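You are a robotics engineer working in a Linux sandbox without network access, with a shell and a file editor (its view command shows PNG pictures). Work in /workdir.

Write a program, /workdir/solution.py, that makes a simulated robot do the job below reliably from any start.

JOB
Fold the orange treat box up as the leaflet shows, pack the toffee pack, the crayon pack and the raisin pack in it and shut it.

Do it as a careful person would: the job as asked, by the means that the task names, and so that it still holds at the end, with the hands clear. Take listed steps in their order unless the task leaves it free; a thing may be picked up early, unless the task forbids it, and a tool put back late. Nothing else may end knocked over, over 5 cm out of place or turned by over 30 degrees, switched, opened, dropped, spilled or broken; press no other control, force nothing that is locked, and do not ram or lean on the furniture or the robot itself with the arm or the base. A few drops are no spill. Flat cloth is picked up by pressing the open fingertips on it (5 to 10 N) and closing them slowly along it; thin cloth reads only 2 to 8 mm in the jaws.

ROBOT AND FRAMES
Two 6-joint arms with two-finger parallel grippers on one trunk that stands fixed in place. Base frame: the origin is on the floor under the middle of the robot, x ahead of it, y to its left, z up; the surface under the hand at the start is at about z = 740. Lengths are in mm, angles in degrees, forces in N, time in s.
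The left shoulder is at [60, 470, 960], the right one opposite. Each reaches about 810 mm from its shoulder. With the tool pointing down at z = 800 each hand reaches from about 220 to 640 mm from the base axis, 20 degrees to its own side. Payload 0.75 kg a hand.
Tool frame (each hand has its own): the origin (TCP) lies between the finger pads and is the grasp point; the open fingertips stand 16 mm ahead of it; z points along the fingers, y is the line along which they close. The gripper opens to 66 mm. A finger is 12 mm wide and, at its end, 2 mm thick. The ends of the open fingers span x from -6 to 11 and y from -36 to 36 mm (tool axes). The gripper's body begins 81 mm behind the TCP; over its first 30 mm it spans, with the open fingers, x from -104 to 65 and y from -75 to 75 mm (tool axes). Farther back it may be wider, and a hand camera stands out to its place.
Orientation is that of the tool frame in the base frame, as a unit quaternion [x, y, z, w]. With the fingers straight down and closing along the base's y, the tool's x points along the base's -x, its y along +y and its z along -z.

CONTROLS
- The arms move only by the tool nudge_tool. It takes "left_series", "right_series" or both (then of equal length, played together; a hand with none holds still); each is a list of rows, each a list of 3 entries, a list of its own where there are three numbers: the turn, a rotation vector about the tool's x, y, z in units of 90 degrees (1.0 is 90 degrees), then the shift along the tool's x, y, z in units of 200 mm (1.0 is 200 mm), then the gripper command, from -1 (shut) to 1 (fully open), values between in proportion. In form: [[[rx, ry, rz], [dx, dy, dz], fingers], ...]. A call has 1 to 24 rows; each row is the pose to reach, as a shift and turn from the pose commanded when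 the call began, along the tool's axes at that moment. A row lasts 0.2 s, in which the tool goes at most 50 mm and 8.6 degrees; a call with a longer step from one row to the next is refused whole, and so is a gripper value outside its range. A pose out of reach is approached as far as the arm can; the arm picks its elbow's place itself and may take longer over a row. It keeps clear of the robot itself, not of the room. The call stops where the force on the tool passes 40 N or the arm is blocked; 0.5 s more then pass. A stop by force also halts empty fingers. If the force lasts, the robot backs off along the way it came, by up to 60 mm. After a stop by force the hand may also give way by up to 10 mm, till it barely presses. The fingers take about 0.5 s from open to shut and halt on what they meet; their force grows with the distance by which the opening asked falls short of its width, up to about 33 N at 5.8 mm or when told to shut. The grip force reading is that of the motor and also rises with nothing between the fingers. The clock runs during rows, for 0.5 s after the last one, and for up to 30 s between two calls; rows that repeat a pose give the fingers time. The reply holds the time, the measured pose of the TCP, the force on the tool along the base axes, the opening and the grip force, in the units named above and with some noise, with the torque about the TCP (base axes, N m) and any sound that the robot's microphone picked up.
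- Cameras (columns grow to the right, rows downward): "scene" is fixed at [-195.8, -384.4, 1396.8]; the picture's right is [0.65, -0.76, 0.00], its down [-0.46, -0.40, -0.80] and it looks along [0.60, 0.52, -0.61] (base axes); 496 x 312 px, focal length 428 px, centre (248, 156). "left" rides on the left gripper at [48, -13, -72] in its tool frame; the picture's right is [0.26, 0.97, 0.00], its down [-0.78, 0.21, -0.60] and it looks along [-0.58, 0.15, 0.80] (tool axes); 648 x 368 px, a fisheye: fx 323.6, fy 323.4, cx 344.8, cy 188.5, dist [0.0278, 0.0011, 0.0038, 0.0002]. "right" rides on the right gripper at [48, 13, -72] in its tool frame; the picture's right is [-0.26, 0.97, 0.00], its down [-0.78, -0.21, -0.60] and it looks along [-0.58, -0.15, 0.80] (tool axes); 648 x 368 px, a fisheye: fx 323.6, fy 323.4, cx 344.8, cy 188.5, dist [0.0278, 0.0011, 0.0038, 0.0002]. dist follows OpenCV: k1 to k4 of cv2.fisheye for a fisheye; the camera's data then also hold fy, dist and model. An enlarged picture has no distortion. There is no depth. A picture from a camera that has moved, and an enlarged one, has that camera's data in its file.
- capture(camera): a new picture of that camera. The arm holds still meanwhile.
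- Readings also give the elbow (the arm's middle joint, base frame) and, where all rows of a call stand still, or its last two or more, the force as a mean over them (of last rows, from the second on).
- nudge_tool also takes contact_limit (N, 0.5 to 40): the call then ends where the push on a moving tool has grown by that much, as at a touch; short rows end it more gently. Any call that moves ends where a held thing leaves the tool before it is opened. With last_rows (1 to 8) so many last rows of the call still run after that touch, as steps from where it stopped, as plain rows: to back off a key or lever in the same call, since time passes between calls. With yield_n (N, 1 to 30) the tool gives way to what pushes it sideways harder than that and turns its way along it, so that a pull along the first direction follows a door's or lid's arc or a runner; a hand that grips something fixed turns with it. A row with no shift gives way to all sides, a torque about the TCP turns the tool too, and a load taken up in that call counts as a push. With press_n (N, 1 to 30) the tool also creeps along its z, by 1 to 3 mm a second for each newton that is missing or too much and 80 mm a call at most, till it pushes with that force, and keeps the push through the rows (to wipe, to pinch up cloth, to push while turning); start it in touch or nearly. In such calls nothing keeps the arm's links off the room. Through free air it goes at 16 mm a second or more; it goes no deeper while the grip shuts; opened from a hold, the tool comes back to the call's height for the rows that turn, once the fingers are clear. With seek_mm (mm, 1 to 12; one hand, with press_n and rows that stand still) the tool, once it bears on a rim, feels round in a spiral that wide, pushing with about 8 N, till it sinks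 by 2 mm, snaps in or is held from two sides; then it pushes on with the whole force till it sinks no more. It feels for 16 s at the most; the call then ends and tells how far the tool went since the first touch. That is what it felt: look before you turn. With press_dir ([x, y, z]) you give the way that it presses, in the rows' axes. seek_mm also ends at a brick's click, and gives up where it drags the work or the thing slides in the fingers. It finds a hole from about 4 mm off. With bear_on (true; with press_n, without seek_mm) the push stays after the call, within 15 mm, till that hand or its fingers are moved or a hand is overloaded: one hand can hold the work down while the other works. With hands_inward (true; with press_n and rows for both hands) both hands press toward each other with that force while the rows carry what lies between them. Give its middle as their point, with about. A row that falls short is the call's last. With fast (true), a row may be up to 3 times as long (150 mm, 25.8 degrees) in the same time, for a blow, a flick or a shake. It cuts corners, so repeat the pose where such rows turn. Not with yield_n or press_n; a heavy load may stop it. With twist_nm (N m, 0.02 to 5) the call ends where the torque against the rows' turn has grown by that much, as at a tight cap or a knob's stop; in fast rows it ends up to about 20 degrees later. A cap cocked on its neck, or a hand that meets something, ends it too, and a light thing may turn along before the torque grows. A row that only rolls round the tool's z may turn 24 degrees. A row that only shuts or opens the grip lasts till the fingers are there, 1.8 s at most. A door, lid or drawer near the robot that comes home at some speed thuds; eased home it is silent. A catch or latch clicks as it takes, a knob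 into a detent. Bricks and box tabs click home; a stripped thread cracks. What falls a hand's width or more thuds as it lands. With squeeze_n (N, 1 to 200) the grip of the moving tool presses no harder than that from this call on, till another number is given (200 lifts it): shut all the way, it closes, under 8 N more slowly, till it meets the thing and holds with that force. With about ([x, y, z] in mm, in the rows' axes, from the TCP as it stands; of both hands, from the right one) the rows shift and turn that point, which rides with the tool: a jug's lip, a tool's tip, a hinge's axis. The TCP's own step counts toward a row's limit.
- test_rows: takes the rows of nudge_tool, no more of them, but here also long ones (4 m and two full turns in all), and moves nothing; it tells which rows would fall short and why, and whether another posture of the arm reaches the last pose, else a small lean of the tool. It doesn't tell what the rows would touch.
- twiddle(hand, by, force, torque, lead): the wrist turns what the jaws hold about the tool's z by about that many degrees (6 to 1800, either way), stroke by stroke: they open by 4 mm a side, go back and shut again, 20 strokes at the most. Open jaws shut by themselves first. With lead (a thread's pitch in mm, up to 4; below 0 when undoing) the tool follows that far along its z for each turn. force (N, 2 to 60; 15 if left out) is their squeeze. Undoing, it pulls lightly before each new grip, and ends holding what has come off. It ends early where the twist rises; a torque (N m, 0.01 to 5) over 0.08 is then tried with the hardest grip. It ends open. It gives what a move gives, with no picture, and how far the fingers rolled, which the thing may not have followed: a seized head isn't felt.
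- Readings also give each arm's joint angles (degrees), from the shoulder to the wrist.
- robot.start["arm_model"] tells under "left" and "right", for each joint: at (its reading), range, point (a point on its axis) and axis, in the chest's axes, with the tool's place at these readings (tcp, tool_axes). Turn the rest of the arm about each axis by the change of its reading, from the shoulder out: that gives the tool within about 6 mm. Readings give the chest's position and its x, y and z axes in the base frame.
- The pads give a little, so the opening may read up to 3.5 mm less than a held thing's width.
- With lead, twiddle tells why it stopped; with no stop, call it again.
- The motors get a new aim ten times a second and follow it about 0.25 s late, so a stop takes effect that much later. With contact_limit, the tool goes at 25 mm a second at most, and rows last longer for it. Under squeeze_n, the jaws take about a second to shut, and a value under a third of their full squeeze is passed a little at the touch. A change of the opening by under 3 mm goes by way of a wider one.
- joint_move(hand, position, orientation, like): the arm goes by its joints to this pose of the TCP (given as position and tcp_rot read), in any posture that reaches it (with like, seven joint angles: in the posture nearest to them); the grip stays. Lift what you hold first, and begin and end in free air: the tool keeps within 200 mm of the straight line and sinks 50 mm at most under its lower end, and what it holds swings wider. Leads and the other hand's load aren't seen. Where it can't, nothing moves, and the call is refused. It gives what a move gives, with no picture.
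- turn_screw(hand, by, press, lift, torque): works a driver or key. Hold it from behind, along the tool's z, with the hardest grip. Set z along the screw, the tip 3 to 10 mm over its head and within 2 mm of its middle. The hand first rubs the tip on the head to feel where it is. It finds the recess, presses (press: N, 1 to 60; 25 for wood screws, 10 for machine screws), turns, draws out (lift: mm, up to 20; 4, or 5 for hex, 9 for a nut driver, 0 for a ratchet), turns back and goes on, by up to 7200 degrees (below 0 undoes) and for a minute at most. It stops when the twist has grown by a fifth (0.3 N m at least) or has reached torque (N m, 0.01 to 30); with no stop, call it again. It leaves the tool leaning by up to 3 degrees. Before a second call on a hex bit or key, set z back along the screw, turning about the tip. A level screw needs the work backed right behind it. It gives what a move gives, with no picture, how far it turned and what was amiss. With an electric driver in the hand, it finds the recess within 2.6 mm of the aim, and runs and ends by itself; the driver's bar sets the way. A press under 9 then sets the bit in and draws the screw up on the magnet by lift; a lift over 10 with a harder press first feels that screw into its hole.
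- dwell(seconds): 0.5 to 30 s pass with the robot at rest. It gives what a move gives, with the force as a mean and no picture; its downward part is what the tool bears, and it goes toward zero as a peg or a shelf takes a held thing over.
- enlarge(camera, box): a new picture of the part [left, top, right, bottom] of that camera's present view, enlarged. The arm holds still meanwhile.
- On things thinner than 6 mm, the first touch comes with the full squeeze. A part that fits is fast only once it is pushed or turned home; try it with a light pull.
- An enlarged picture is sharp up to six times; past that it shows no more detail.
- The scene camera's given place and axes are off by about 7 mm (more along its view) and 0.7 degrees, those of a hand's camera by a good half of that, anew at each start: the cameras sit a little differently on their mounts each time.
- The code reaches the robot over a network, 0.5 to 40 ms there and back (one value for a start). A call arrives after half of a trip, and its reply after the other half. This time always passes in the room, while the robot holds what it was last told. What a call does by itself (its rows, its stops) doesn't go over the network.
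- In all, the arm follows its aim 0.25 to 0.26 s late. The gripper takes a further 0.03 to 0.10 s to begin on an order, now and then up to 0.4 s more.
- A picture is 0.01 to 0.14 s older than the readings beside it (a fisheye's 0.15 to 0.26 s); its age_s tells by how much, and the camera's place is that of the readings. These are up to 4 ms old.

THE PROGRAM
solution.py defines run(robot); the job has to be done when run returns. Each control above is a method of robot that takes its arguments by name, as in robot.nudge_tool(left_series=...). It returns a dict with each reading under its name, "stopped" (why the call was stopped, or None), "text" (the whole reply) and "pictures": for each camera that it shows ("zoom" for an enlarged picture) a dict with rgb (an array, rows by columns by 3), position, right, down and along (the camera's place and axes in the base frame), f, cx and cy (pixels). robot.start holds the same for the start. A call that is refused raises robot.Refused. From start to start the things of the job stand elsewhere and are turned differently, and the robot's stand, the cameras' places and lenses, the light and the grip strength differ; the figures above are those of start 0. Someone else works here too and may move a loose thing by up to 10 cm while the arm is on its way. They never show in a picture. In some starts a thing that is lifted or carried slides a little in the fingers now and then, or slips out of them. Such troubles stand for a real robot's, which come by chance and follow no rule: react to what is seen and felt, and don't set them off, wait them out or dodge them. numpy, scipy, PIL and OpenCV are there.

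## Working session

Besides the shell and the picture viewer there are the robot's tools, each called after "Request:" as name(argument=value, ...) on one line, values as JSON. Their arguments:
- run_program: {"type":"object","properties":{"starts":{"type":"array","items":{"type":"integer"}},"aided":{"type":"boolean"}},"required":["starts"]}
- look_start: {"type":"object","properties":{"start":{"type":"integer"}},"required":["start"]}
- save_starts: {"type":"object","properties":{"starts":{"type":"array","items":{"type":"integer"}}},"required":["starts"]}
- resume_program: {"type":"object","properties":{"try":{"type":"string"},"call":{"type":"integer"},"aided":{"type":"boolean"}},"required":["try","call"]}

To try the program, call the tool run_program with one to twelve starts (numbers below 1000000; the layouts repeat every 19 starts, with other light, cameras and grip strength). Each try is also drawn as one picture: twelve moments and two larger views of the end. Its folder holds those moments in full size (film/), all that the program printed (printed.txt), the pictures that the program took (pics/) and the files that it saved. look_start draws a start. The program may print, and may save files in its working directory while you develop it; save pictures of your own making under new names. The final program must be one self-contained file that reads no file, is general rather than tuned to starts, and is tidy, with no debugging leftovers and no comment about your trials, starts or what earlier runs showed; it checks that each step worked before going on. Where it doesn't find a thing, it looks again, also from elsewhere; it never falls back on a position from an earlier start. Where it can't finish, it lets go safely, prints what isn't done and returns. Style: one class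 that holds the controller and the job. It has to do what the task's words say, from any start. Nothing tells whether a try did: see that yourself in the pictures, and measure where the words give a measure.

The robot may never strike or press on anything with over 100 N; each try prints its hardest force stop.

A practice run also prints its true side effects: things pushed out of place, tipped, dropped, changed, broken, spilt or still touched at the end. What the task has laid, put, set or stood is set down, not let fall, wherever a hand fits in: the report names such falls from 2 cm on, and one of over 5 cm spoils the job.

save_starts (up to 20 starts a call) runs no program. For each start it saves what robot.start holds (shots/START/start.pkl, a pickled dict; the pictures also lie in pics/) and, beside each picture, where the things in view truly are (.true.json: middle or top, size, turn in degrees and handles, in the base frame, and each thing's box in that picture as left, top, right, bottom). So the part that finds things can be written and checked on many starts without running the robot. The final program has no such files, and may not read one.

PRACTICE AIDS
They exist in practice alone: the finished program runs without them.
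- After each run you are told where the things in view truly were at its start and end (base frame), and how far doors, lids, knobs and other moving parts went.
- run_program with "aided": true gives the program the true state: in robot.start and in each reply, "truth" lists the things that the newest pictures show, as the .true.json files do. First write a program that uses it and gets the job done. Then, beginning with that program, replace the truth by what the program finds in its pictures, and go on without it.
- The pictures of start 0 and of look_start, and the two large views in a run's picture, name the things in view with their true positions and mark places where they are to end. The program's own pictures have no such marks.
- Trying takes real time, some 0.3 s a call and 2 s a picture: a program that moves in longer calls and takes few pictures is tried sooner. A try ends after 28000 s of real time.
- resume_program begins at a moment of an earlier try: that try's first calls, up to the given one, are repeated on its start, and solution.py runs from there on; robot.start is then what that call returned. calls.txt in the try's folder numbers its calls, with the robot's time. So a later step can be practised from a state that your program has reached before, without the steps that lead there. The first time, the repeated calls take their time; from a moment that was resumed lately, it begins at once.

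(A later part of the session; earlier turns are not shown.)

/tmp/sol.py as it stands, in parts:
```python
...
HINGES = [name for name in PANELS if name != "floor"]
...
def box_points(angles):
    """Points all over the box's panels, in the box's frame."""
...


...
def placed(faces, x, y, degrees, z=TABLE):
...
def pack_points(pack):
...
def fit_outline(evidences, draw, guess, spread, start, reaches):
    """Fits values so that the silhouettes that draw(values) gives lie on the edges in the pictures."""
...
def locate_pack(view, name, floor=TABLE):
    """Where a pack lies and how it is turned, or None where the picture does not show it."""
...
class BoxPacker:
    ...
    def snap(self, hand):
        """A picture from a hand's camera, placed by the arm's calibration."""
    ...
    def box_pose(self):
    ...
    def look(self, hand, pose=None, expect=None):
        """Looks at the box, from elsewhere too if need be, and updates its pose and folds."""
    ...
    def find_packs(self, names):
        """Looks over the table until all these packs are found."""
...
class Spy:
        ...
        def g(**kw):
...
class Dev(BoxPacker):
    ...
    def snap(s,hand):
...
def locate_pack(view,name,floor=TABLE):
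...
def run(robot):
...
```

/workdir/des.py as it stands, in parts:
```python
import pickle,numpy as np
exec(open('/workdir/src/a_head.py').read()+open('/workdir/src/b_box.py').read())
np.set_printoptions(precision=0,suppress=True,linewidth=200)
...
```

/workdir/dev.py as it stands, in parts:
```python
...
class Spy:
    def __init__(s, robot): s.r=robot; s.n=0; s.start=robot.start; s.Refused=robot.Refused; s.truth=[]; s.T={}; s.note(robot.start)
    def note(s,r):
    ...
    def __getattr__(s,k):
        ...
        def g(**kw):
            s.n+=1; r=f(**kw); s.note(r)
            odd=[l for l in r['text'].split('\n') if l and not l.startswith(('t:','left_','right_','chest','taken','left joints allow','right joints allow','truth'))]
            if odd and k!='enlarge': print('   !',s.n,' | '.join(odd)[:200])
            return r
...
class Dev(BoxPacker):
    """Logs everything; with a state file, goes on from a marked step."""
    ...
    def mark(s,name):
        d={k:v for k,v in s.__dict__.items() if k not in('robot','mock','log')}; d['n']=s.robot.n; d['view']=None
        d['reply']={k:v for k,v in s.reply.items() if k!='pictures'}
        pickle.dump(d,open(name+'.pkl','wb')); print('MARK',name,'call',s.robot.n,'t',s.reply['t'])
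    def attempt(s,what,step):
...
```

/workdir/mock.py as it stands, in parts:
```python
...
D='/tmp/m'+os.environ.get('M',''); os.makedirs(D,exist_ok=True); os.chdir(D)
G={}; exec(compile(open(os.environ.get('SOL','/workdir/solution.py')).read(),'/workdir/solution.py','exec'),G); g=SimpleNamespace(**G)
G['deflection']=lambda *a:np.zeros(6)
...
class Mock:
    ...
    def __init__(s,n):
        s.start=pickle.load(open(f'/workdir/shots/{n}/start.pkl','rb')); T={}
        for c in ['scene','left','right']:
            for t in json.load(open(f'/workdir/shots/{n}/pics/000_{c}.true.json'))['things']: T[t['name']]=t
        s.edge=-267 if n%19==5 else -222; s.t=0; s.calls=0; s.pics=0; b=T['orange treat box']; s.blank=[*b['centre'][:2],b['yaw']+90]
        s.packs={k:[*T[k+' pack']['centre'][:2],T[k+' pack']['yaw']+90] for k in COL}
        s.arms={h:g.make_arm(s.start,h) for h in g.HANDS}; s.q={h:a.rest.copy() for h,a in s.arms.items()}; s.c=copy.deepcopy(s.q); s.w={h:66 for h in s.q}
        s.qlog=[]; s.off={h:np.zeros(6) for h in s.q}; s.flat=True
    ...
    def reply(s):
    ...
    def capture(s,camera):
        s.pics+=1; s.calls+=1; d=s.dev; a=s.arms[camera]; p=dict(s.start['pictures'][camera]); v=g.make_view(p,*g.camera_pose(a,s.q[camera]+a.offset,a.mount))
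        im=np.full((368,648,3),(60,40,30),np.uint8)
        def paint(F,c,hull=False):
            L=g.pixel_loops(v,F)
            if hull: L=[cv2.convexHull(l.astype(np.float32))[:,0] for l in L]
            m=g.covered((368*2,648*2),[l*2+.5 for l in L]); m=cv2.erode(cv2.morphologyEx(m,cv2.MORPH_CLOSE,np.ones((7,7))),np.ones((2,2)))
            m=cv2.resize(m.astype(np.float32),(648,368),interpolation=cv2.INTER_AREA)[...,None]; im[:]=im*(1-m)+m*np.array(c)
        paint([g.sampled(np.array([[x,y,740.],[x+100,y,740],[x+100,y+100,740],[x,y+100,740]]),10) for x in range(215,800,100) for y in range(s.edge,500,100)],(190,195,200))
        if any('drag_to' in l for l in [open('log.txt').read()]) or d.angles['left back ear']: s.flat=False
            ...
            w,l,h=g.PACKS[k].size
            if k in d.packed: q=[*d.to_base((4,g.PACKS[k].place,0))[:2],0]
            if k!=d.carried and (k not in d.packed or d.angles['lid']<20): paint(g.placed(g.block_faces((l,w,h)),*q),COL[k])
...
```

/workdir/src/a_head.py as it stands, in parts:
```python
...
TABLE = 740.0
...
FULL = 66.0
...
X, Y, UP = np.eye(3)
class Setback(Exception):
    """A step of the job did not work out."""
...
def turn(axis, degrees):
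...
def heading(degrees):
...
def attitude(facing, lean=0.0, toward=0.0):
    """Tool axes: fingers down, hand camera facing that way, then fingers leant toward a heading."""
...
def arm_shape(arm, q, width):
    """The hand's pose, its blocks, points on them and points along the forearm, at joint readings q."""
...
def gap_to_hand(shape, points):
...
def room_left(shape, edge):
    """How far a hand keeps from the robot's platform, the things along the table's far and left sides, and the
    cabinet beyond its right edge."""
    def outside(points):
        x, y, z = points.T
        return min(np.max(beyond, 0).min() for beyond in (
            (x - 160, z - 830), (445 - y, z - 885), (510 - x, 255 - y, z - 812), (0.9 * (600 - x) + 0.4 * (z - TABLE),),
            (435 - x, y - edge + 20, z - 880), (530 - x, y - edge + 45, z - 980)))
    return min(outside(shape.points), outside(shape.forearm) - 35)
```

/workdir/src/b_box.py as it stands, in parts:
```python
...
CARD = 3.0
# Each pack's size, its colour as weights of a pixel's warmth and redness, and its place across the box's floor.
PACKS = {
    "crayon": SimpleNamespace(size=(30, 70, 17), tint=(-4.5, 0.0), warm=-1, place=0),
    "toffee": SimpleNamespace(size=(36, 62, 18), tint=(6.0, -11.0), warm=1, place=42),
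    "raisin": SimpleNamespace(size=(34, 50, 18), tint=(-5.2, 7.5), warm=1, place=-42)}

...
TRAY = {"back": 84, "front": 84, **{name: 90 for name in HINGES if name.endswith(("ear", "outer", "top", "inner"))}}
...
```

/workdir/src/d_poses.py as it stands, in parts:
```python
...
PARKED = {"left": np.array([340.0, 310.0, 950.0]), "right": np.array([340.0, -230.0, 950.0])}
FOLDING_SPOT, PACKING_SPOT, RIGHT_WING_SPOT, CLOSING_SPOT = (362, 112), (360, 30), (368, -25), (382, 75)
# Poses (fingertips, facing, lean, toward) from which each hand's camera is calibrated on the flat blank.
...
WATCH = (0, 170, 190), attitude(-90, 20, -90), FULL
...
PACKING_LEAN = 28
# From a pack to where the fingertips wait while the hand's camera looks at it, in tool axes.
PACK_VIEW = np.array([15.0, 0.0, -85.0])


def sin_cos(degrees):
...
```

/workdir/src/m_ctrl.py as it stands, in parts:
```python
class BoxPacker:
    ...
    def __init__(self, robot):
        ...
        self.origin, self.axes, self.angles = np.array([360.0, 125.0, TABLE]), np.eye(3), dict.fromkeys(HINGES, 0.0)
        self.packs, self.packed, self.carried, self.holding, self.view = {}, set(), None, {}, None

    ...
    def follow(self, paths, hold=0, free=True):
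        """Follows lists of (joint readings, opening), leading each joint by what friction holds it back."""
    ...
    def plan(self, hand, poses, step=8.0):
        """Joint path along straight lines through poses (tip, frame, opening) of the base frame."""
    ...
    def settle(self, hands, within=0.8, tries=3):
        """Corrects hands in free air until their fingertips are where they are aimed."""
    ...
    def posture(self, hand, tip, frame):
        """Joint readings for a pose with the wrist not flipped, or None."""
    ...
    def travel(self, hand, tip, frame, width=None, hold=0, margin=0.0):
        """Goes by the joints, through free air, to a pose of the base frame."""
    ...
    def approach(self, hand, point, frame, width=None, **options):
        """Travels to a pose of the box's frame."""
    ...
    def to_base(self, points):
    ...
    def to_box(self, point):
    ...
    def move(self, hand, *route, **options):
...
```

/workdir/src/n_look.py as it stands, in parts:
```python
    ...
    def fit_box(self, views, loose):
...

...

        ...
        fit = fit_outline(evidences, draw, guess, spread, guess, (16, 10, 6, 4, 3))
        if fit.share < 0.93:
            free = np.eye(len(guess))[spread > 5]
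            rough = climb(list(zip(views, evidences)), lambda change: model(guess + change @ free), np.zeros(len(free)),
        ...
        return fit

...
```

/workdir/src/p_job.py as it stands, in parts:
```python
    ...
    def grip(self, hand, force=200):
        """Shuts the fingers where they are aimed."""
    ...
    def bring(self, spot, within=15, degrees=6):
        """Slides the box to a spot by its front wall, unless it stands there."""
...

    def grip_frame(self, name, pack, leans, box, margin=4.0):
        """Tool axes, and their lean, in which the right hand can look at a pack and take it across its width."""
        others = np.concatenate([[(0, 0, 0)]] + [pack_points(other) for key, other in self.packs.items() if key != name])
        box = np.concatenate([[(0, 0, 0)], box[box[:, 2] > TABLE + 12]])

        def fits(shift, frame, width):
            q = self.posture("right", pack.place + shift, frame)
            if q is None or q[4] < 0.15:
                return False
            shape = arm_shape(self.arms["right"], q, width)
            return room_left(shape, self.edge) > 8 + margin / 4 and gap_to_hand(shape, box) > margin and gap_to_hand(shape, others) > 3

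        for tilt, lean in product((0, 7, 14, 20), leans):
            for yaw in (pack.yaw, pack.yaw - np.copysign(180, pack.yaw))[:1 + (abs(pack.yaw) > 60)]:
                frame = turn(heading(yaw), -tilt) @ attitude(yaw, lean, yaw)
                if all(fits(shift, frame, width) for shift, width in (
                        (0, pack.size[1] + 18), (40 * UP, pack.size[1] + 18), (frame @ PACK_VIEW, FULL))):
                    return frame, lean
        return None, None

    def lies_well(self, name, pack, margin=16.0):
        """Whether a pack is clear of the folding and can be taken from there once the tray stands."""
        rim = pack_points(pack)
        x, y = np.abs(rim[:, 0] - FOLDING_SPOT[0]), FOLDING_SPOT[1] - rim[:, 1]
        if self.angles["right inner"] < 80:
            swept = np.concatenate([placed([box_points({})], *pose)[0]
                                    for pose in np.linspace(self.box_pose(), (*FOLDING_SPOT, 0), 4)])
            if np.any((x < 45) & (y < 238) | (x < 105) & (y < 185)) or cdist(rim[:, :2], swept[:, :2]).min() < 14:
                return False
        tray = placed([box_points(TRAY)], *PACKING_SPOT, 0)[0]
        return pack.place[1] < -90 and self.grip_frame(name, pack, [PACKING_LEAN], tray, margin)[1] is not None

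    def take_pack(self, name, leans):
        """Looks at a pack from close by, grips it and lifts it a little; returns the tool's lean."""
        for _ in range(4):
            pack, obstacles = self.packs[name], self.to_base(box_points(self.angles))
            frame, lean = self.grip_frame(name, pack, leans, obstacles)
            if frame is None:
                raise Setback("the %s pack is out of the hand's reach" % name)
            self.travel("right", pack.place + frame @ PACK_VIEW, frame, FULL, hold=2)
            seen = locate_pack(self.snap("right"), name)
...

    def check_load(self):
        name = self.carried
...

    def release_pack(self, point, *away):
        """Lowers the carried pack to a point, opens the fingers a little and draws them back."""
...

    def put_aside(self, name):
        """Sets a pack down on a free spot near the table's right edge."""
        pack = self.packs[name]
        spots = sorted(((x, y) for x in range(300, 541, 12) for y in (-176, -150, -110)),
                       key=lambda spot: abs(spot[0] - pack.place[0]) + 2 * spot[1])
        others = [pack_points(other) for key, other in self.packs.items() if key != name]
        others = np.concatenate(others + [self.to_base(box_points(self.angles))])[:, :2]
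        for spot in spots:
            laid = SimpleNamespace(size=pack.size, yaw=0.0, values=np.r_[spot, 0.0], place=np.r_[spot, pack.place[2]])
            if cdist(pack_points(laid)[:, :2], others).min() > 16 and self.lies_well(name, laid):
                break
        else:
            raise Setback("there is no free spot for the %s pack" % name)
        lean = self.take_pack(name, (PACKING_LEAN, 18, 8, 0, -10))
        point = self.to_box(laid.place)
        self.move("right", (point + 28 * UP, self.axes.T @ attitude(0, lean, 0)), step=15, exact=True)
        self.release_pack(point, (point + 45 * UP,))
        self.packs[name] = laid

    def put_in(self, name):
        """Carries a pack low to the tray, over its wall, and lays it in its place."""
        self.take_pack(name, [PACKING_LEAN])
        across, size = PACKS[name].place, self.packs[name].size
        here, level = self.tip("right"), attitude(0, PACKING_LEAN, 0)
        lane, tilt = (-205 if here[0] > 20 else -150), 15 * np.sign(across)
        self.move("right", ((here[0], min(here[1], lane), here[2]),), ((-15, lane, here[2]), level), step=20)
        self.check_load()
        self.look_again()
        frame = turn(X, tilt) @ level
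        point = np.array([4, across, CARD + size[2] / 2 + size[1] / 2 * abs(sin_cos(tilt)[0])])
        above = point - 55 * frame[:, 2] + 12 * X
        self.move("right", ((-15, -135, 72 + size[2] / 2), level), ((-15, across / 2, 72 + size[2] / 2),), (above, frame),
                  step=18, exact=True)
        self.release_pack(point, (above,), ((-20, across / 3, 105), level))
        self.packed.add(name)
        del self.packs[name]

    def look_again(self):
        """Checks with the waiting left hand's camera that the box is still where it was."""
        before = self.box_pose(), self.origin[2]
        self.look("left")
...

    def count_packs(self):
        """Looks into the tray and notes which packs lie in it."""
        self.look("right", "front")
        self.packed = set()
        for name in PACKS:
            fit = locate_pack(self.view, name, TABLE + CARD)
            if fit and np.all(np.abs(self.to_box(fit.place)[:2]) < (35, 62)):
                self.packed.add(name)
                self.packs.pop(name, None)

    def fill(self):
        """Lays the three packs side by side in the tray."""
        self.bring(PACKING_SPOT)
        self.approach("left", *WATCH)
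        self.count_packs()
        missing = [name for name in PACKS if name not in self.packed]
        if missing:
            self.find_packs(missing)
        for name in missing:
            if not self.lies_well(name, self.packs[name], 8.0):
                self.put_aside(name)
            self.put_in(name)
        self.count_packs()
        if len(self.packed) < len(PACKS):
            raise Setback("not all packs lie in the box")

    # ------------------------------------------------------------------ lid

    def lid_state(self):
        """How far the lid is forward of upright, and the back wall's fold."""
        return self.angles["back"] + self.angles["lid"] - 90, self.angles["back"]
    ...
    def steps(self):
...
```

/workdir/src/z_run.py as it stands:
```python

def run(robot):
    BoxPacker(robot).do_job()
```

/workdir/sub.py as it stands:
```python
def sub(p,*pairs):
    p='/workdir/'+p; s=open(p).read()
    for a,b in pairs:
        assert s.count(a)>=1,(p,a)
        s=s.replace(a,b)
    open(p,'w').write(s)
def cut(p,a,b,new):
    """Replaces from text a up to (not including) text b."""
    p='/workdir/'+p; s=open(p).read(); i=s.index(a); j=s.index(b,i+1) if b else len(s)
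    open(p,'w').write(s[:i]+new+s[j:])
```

```bash
cd /workdir; grep -n "look 3[0-9][0-9]" /tmp/mock5.txt | tail -4; python3 - <<'E'
import sys; sys.path.insert(0,'/workdir')
from sub import *
cut('src/a_head.py','    def outside(points):','    return min(outside','''    def outside(points):
        x, y, z = points.T
        corners = ((x - 160, z - 830), (440 - y, z - 885), (0.9 * (600 - x) + 0.4 * (z - TABLE),),
                   (438 - x, y - edge + 20, z - 880), (530 - x, y - edge + 45, z - 980))
        ball = np.linalg.norm(np.clip((570 - x, 295 - y, z - 776), 0, None), axis=0).min() - 37
        return min(ball, *(np.max(beyond, 0).min() for beyond in corners))
''')
sub('src/d_poses.py',("(362, 112), (360, 30)","(362, 112), (360, 55)"),
 ("# From a pack to where the fingertips wait while the hand's camera looks at it, in tool axes.\nPACK_VIEW = np.array([15.0, 0.0, -85.0])\n",
  "# The y along which a pack is carried past the lid and the cabinet, and how high above the table.\nLANE, CARRY = -148.0, 30.0\n"))
sub('src/b_box.py',(", place=0)",")"),(", place=42)",")"),(", place=-42)",")"),
 ("# Each pack's size, its colour as weights of a pixel's warmth and redness, and its place across the box's floor.","# Each pack's size, and its colour as weights of a pixel's warmth and redness."))
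sub('src/m_ctrl.py',("self.packs, self.packed, self.carried, self.holding, self.view = {}, set(), None, {}, None","self.packs, self.packed, self.carried, self.holding, self.view = {}, {}, None, {}, None"))
cut('src/p_job.py','    def grip_frame','    def check_load','''    def grip_frame(self, name, pack, leans, box, margin=4.0):
        """Tool axes, and their lean, in which the right hand can take a pack across its width."""
        others = np.concatenate([[(0, 0, 0)]] + [pack_points(other) for key, other in self.packs.items() if key != name])
        box = np.concatenate([[(0, 0, 0)], box[box[:, 2] > TABLE + 12]])

        def fits(rise, frame):
            q = self.posture("right", pack.place + rise * UP, frame)
            if q is None or q[4] < 0.15:
                return False
            shape = arm_shape(self.arms["right"], q, pack.size[1] + 18)
            return (room_left(shape, self.edge) > 8 + margin / 4 and gap_to_hand(shape, box) > margin
                    and gap_to_hand(shape, others) > 2 + margin / 8)

        for tilt, lean in product((0, 7, 14, 20), leans):
            for yaw in (pack.yaw, pack.yaw - np.copysign(180, pack.yaw))[:1 + (abs(pack.yaw) > 60)]:
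                frame = turn(heading(yaw), -tilt) @ attitude(yaw, lean, yaw)
                if fits(0, frame) and fits(CARRY + 10, frame):
                    return frame, lean
        return None, None

    def lies_well(self, name, pack, margin=16.0):
        """Whether a pack is clear of the folding and can be taken from there once the tray stands."""
        rim = pack_points(pack)
        x, y = np.abs(rim[:, 0] - FOLDING_SPOT[0]), FOLDING_SPOT[1] - rim[:, 1]
        if self.angles["right inner"] < 80:
            swept = np.concatenate([placed([box_points({})], *pose)[0]
                                    for pose in np.linspace(self.box_pose(), (*FOLDING_SPOT, 0), 4)])
            if np.any((x < 45) & (y < 238) | (x < 105) & (y < 185)) or cdist(rim[:, :2], swept[:, :2]).min() < 14:
                return False
        tray = placed([box_points(TRAY)], *PACKING_SPOT, 0)[0]
        return pack.place[1] < -70 and self.grip_frame(name, pack, [PACKING_LEAN], tray, margin)[1] is not None

    def take_pack(self, name, leans):
        """Looks at a pack from above, grips it and lifts it a little; returns the tool's lean."""
        for _ in range(4):
            expected = self.packs[name].place
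            self.travel("right", (max(expected[0] - 55, 250), max(expected[1], -165), TABLE + 135), attitude(0), FULL, hold=2)
            pack = locate_pack(self.snap("right"), name)
            if not pack or pack.share < 0.6 or pack.good < 60:
                self.find_packs([name])
                continue
            self.packs[name] = pack
            if np.linalg.norm(pack.place - expected) < 25:
                break
        else:
            raise Setback("the %s pack is not where it was seen" % name)
        frame, lean = self.grip_frame(name, pack, leans, self.to_base(box_points(self.angles)))
        if frame is None:
            raise Setback("the %s pack is out of the hand's reach" % name)
        point = self.to_box(pack.place)
        self.travel("right", pack.place + (CARRY + 10) * UP, frame, pack.size[1] + 18)
        self.move("right", (point + 22 * UP,), step=20, exact=True)
        self.move("right", (point,), step=6, hold=1)
        self.grip("right", 15)
        self.carried = name
        self.check_load()
        self.move("right", (point + CARRY * UP,), step=10)
        return lean

    def carry(self, point, frame):
        """Carries a pack low, along the free lane, to above a point of the base frame."""
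        here = self.pose("right", aimed=True)[0]
        way = [(here[0], LANE), (point[0], LANE)] if abs(here[0] - point[0]) > 40 and max(here[0], point[0]) > 420 else []
        poses = [(np.array([x, y, here[2]]), frame, None) for x, y in way + [point[:2]]]
        self.follow({"right": self.plan("right", poses, 20.0)}, hold=1)
        self.check_load()

''')
cut('src/p_job.py','    def put_aside','    def look_again','''    def put_aside(self, name):
        """Sets a pack down on a free spot near the table's right edge."""
        pack = self.packs[name]
        spots = sorted(product(range(300, 541, 12), (-176, -150, -120)),
                       key=lambda spot: abs(spot[0] - pack.place[0]) + 2 * spot[1])
        others = [pack_points(other) for key, other in self.packs.items() if key != name]
        others = np.concatenate(others + [self.to_base(box_points(self.angles))])[:, :2]
        for spot in spots:
            laid = SimpleNamespace(size=pack.size, yaw=0.0, values=np.r_[spot, 0.0], place=np.r_[spot, pack.place[2]])
            if (spot[0] < 440 or spot[1] > LANE - 5) and cdist(pack_points(laid)[:, :2], others).min() > 16:
                if self.lies_well(name, laid):
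                    break
        else:
            raise Setback("there is no free spot for the %s pack" % name)
        lean = self.take_pack(name, (PACKING_LEAN, 18, 8, 0, -10))
        self.carry(laid.place, attitude(0, lean, 0))
        self.settle(["right"])
        point = self.to_box(laid.place)
        self.release_pack(point, (point + 45 * UP,))
        self.packs[name] = laid

    def free_place(self, width):
        """Where across the tray's floor a pack of this width goes: the first in the middle, the others beside it."""
        spans = [(y - PACKS[name].size[0] / 2, y + PACKS[name].size[0] / 2) for name, y in self.packed.items()] or [(0, 0)]
        low, high = min(span[0] for span in spans), max(span[1] for span in spans)
        if not self.packed:
            return 0.0
        return min(high + 9, 66 - width) + width / 2 if high <= -low + 12 else max(low - 9, width - 66) - width / 2

    def put_in(self, name):
        """Carries a pack to the tray, over its wall, and lays it in its place."""
        self.take_pack(name, [PACKING_LEAN])
        size, level = self.packs[name].size, attitude(0, PACKING_LEAN, 0)
        self.carry(self.to_base((-15, -170, 0)), self.axes @ level)
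        self.look_again()
        across = self.free_place(size[1])
        tilt = 15 * np.sign(across)
        frame = turn(X, tilt) @ level
        point = np.array([4, across, CARD + size[2] / 2 + size[1] / 2 * abs(sin_cos(tilt)[0])])
        above = point - 55 * frame[:, 2] + 12 * X
        self.move("right", ((-15, -135, 72 + size[2] / 2), level), ((-15, across / 2, 72 + size[2] / 2),), (above, frame),
                  step=18, exact=True)
        self.release_pack(point, (above,), ((-20, across / 3, 105), level))
        self.packed[name] = across
        del self.packs[name]

''')
cut('src/p_job.py','    def count_packs','    # ------------------------------------------------------------------ lid','''    def count_packs(self):
        """Looks into the tray and notes where across it the packs lie."""
        self.look("right", "front")
        self.packed = {}
        for name in PACKS:
            fit = locate_pack(self.view, name, TABLE + CARD)
            if fit and np.all(np.abs(self.to_box(fit.place)[:2]) < (35, 62)):
                self.packed[name] = self.to_box(fit.place)[1]
                self.packs.pop(name, None)

    def fill(self):
        """Lays the three packs side by side in the tray."""
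        self.bring(PACKING_SPOT)
        self.approach("left", *WATCH)
        self.count_packs()
        missing = [name for name in PACKS if name not in self.packed]
        if missing:
            self.find_packs(missing)
        while missing:
            ready = [name for name in missing if self.lies_well(name, self.packs[name], 8.0)]
            name = (ready or missing)[0]
            if not ready:
                self.put_aside(name)
            self.put_in(name)
            missing.remove(name)
        self.count_packs()
        if len(self.packed) < len(PACKS):
            raise Setback("not all packs lie in the box")

''')
sub('mock.py',("d.to_base((4,g.PACKS[k].place,0))","d.to_base((4,s.inbox.setdefault(k,d.packed.get(k)),0))"),("if k in d.packed: q=","if k in d.packed or k in s.inbox: q="),("s.t=0; s.calls=0;","s.inbox={}; s.t=0; s.calls=0;"))
E
./b ex/full.py; ./ma 5 4
```

```text
64:  look 332 g179 0.99 at[384. 76.7 0.5] z-0.1 sd[0.5 0.5 0.3] L=52~1
65:  look 368 g195 0.93 at[384.1 77. 0.5] z-0.0 sd[0.5 0.5 0.2] B=90~1 L=80~2 T=78~2
67:  look 371 g214 1.00 at[384.4 77.7 0.6] z0.0 sd[0.5 0.5 0.2]
68:  look 375 g182 0.99 at[384.6 78. 0.7] z-0.1 sd[0.5 0.5 0.3] L=52~1
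== 5 0 mock ok t=972 travel=364 calls=490 pics=56
   # 87 crank_wall:1121<raise_walls  ROOM table 28 room -0
   # 88 crank_wall:1122<raise_walls  ROOM table 27 room 3
   # 101 crank_wall:1121<raise_walls  ROOM table 26 room 0
   # 102 crank_wall:1122<raise_walls  ROOM table 26 room 3
   # 123 fold_ear:1163<fold_ears  ROOM table 31 room 7
   # 324 fold_tuck:1507<attempt  ROOM table 61 room 7
   # 331 shut:1552<attempt  GAP 9
Setback while shutting the lid: the lid has sprung open.
Setback while shutting the lid: the lid has sprung open.
Setback while shutting the lid: the lid has sprung open.
Setback while shutting the lid: the lid has sprung open.
Not done: shutting the lid.
== 4 0 mock ok t=1002 travel=372 calls=512 pics=58
   # 39 travel:845<take_pack  ROOM table 128 room 10
   # 40 take_pack:1317<put_aside  ROOM table 110 room 10
   # 41 take_pack:1318<put_aside  ROOM table 88 room 10
   # 42 grip:1023<take_pack  ROOM table 88 room 10
   # 43 take_pack:1322<put_aside  ROOM table 95 room 10
   # 44 carry:1330<put_aside  ROOM table 120 room 10
   # 63 take_pack:1318<put_aside  ROOM table 70 room 10
   # 64 grip:1023<take_pack  ROOM table 70 room 10
   # 109 crank_wall:1121<raise_walls  ROOM table 28 room 0
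   # 110 crank_wall:1122<raise_walls  ROOM table 27 room 4
   # 123 crank_wall:1121<raise_walls  ROOM table 27 room 0
   # 124 crank_wall:1122<raise_walls  ROOM table 26 room 3
   # 145 fold_ear:1163<fold_ears  ROOM table 31 room 7
   # 346 fold_tuck:1507<attempt  ROOM table 61 room 7
   # 353 shut:1552<attempt  GAP 9
Setback while shutting the lid: the lid has sprung open.
Setback while shutting the lid: the lid has sprung open.
Setback while shutting the lid: the lid has sprung open.
Setback while shutting the lid: the lid has sprung open.
Not done: shutting the lid.
```

```bash
cd /workdir; grep -n "look" /tmp/mock5.txt | sed -n '24,30p'; ls /tmp/m5/m3[3-7]*.png; rm -f v/a.png; python3 mont.py v/a.png 2 1 $(ls /tmp/m5/m3[3-7]*.png | head -4)
```

```text
55:  look 314 g170 1.00 at[383.5 76.4 0.3] z-0.0 sd[0.5 0.5 0.3] L=4~1 T=0~2
57:  look 331 g198 0.99 at[383.7 76.7 0.3] z-0.1 sd[0.5 0.5 0.2] B=90~1 L=30~1 T=47~2
60:  look 336 g179 0.99 at[384. 76.9 0.4] z0.0 sd[0.5 0.5 0.3] L=52~1
61:  look 372 g182 0.88 at[384.1 77.2 0.5] z-0.0 sd[0.5 0.5 0.2] B=90~1 L=75~2 T=83~2
63:  look 375 g209 1.00 at[384.4 77.8 0.5] z0.0 sd[0.5 0.5 0.2] rw=78~23
64:  look 379 g188 0.99 at[384.7 78.1 0.6] z-0.1 sd[0.5 0.5 0.3] L=52~1
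65:  look 415 g187 0.89 at[384.9 78.5 0.6] z-0.0 sd[0.5 0.5 0.2] B=90~1 L=75~2 T=83~2
/tmp/m5/m332.png
/tmp/m5/m366.png
/tmp/m5/m369.png
/tmp/m5/m373.png
```

View /workdir/v/a.png

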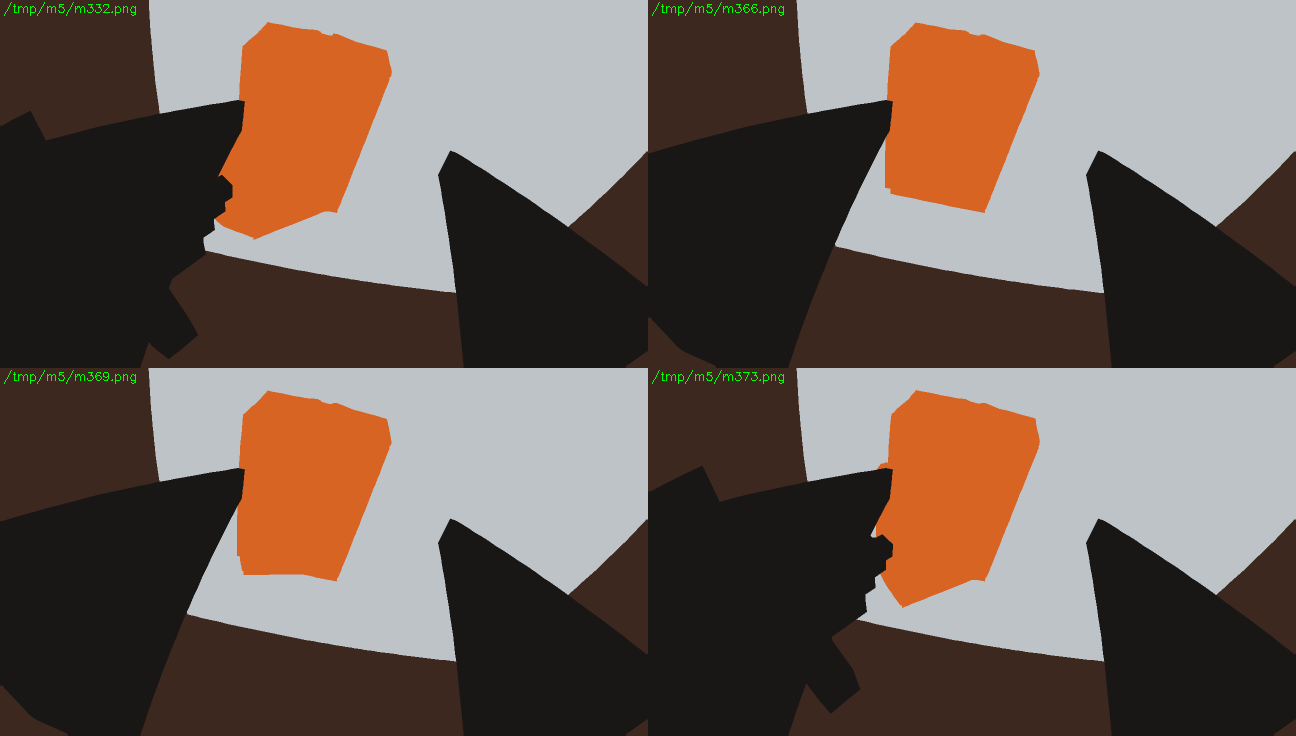

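```bash
cd /workdir; python3 - <<'E'
import sys; sys.path.insert(0,'/workdir')
from sub import *
sub('src/n_look.py',('''        if fit.share < 0.93:
''','''        if fit.share < 0.95:
            firm = fit_outline(evidences, draw, guess, np.r_[spread[:4], np.full(len(HINGES), 2.0)], guess, (16, 8, 4, 3))
            fit = max(fit, firm, key=lambda fit: fit.good * fit.share)
        if fit.share < 0.93:
'''))
sub('dev.py',("s.n+=1; r=f(**kw); s.note(r)","s.n+=1; t0=time.time(); r=f(**kw); s.note(r); s.wall[k]=s.wall.get(k,0)+time.time()-t0"),
 ("s.r=robot; s.n=0;","s.r=robot; s.wall={}; s.t0=time.time(); s.n=0;"),
 ("'t',s.reply['t'])","'t',s.reply['t'],'wall %.0f'%(time.time()-s.robot.t0),{k[:3]:round(v) for k,v in s.robot.wall.items()},time.strftime('%H:%M:%S'))"))
open('/workdir/ex/part.py','w').write('''def run(robot):
    c=Dev(robot); st=c.steps()[:3]; Dev.steps=lambda s:st; Dev.stand_clear0=Dev.stand_clear
    for w,f in st:
        if not c.attempt(w,f): break
    c.mark('fold_ears')
''')
E
./b ex/part.py; ./ma 13 15
```

```text
== 13 0 mock ok t=248 travel=124 calls=124 pics=23
   # 59 travel:845<park  ROOM table 130 room 4
   # 98 crank_wall:1124<raise_walls  ROOM table 27 room -1
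   # 99 crank_wall:1125<raise_walls  ROOM table 26 room 3
   # 112 crank_wall:1124<raise_walls  ROOM table 27 room -0
   # 113 crank_wall:1125<raise_walls  ROOM table 26 room 3
== 15 0 mock ok t=234 travel=119 calls=113 pics=22
   # 44 carry:1333<put_aside  ROOM table 100 room 11
   # 45 release_pack:1345<put_aside  ROOM table 70 room 11
   # 46 release_pack:1348<put_aside  ROOM table 70 room 11
   # 47 release_pack:1350<put_aside  ROOM table 85 room 11
   # 48 travel:845<park  ROOM table 145 room 7
   # 87 crank_wall:1124<raise_walls  ROOM table 28 room 0
   # 88 crank_wall:1125<raise_walls  ROOM table 27 room 4
   # 101 crank_wall:1124<raise_walls  ROOM table 27 room 1
   # 102 crank_wall:1125<raise_walls  ROOM table 26 room 4
```

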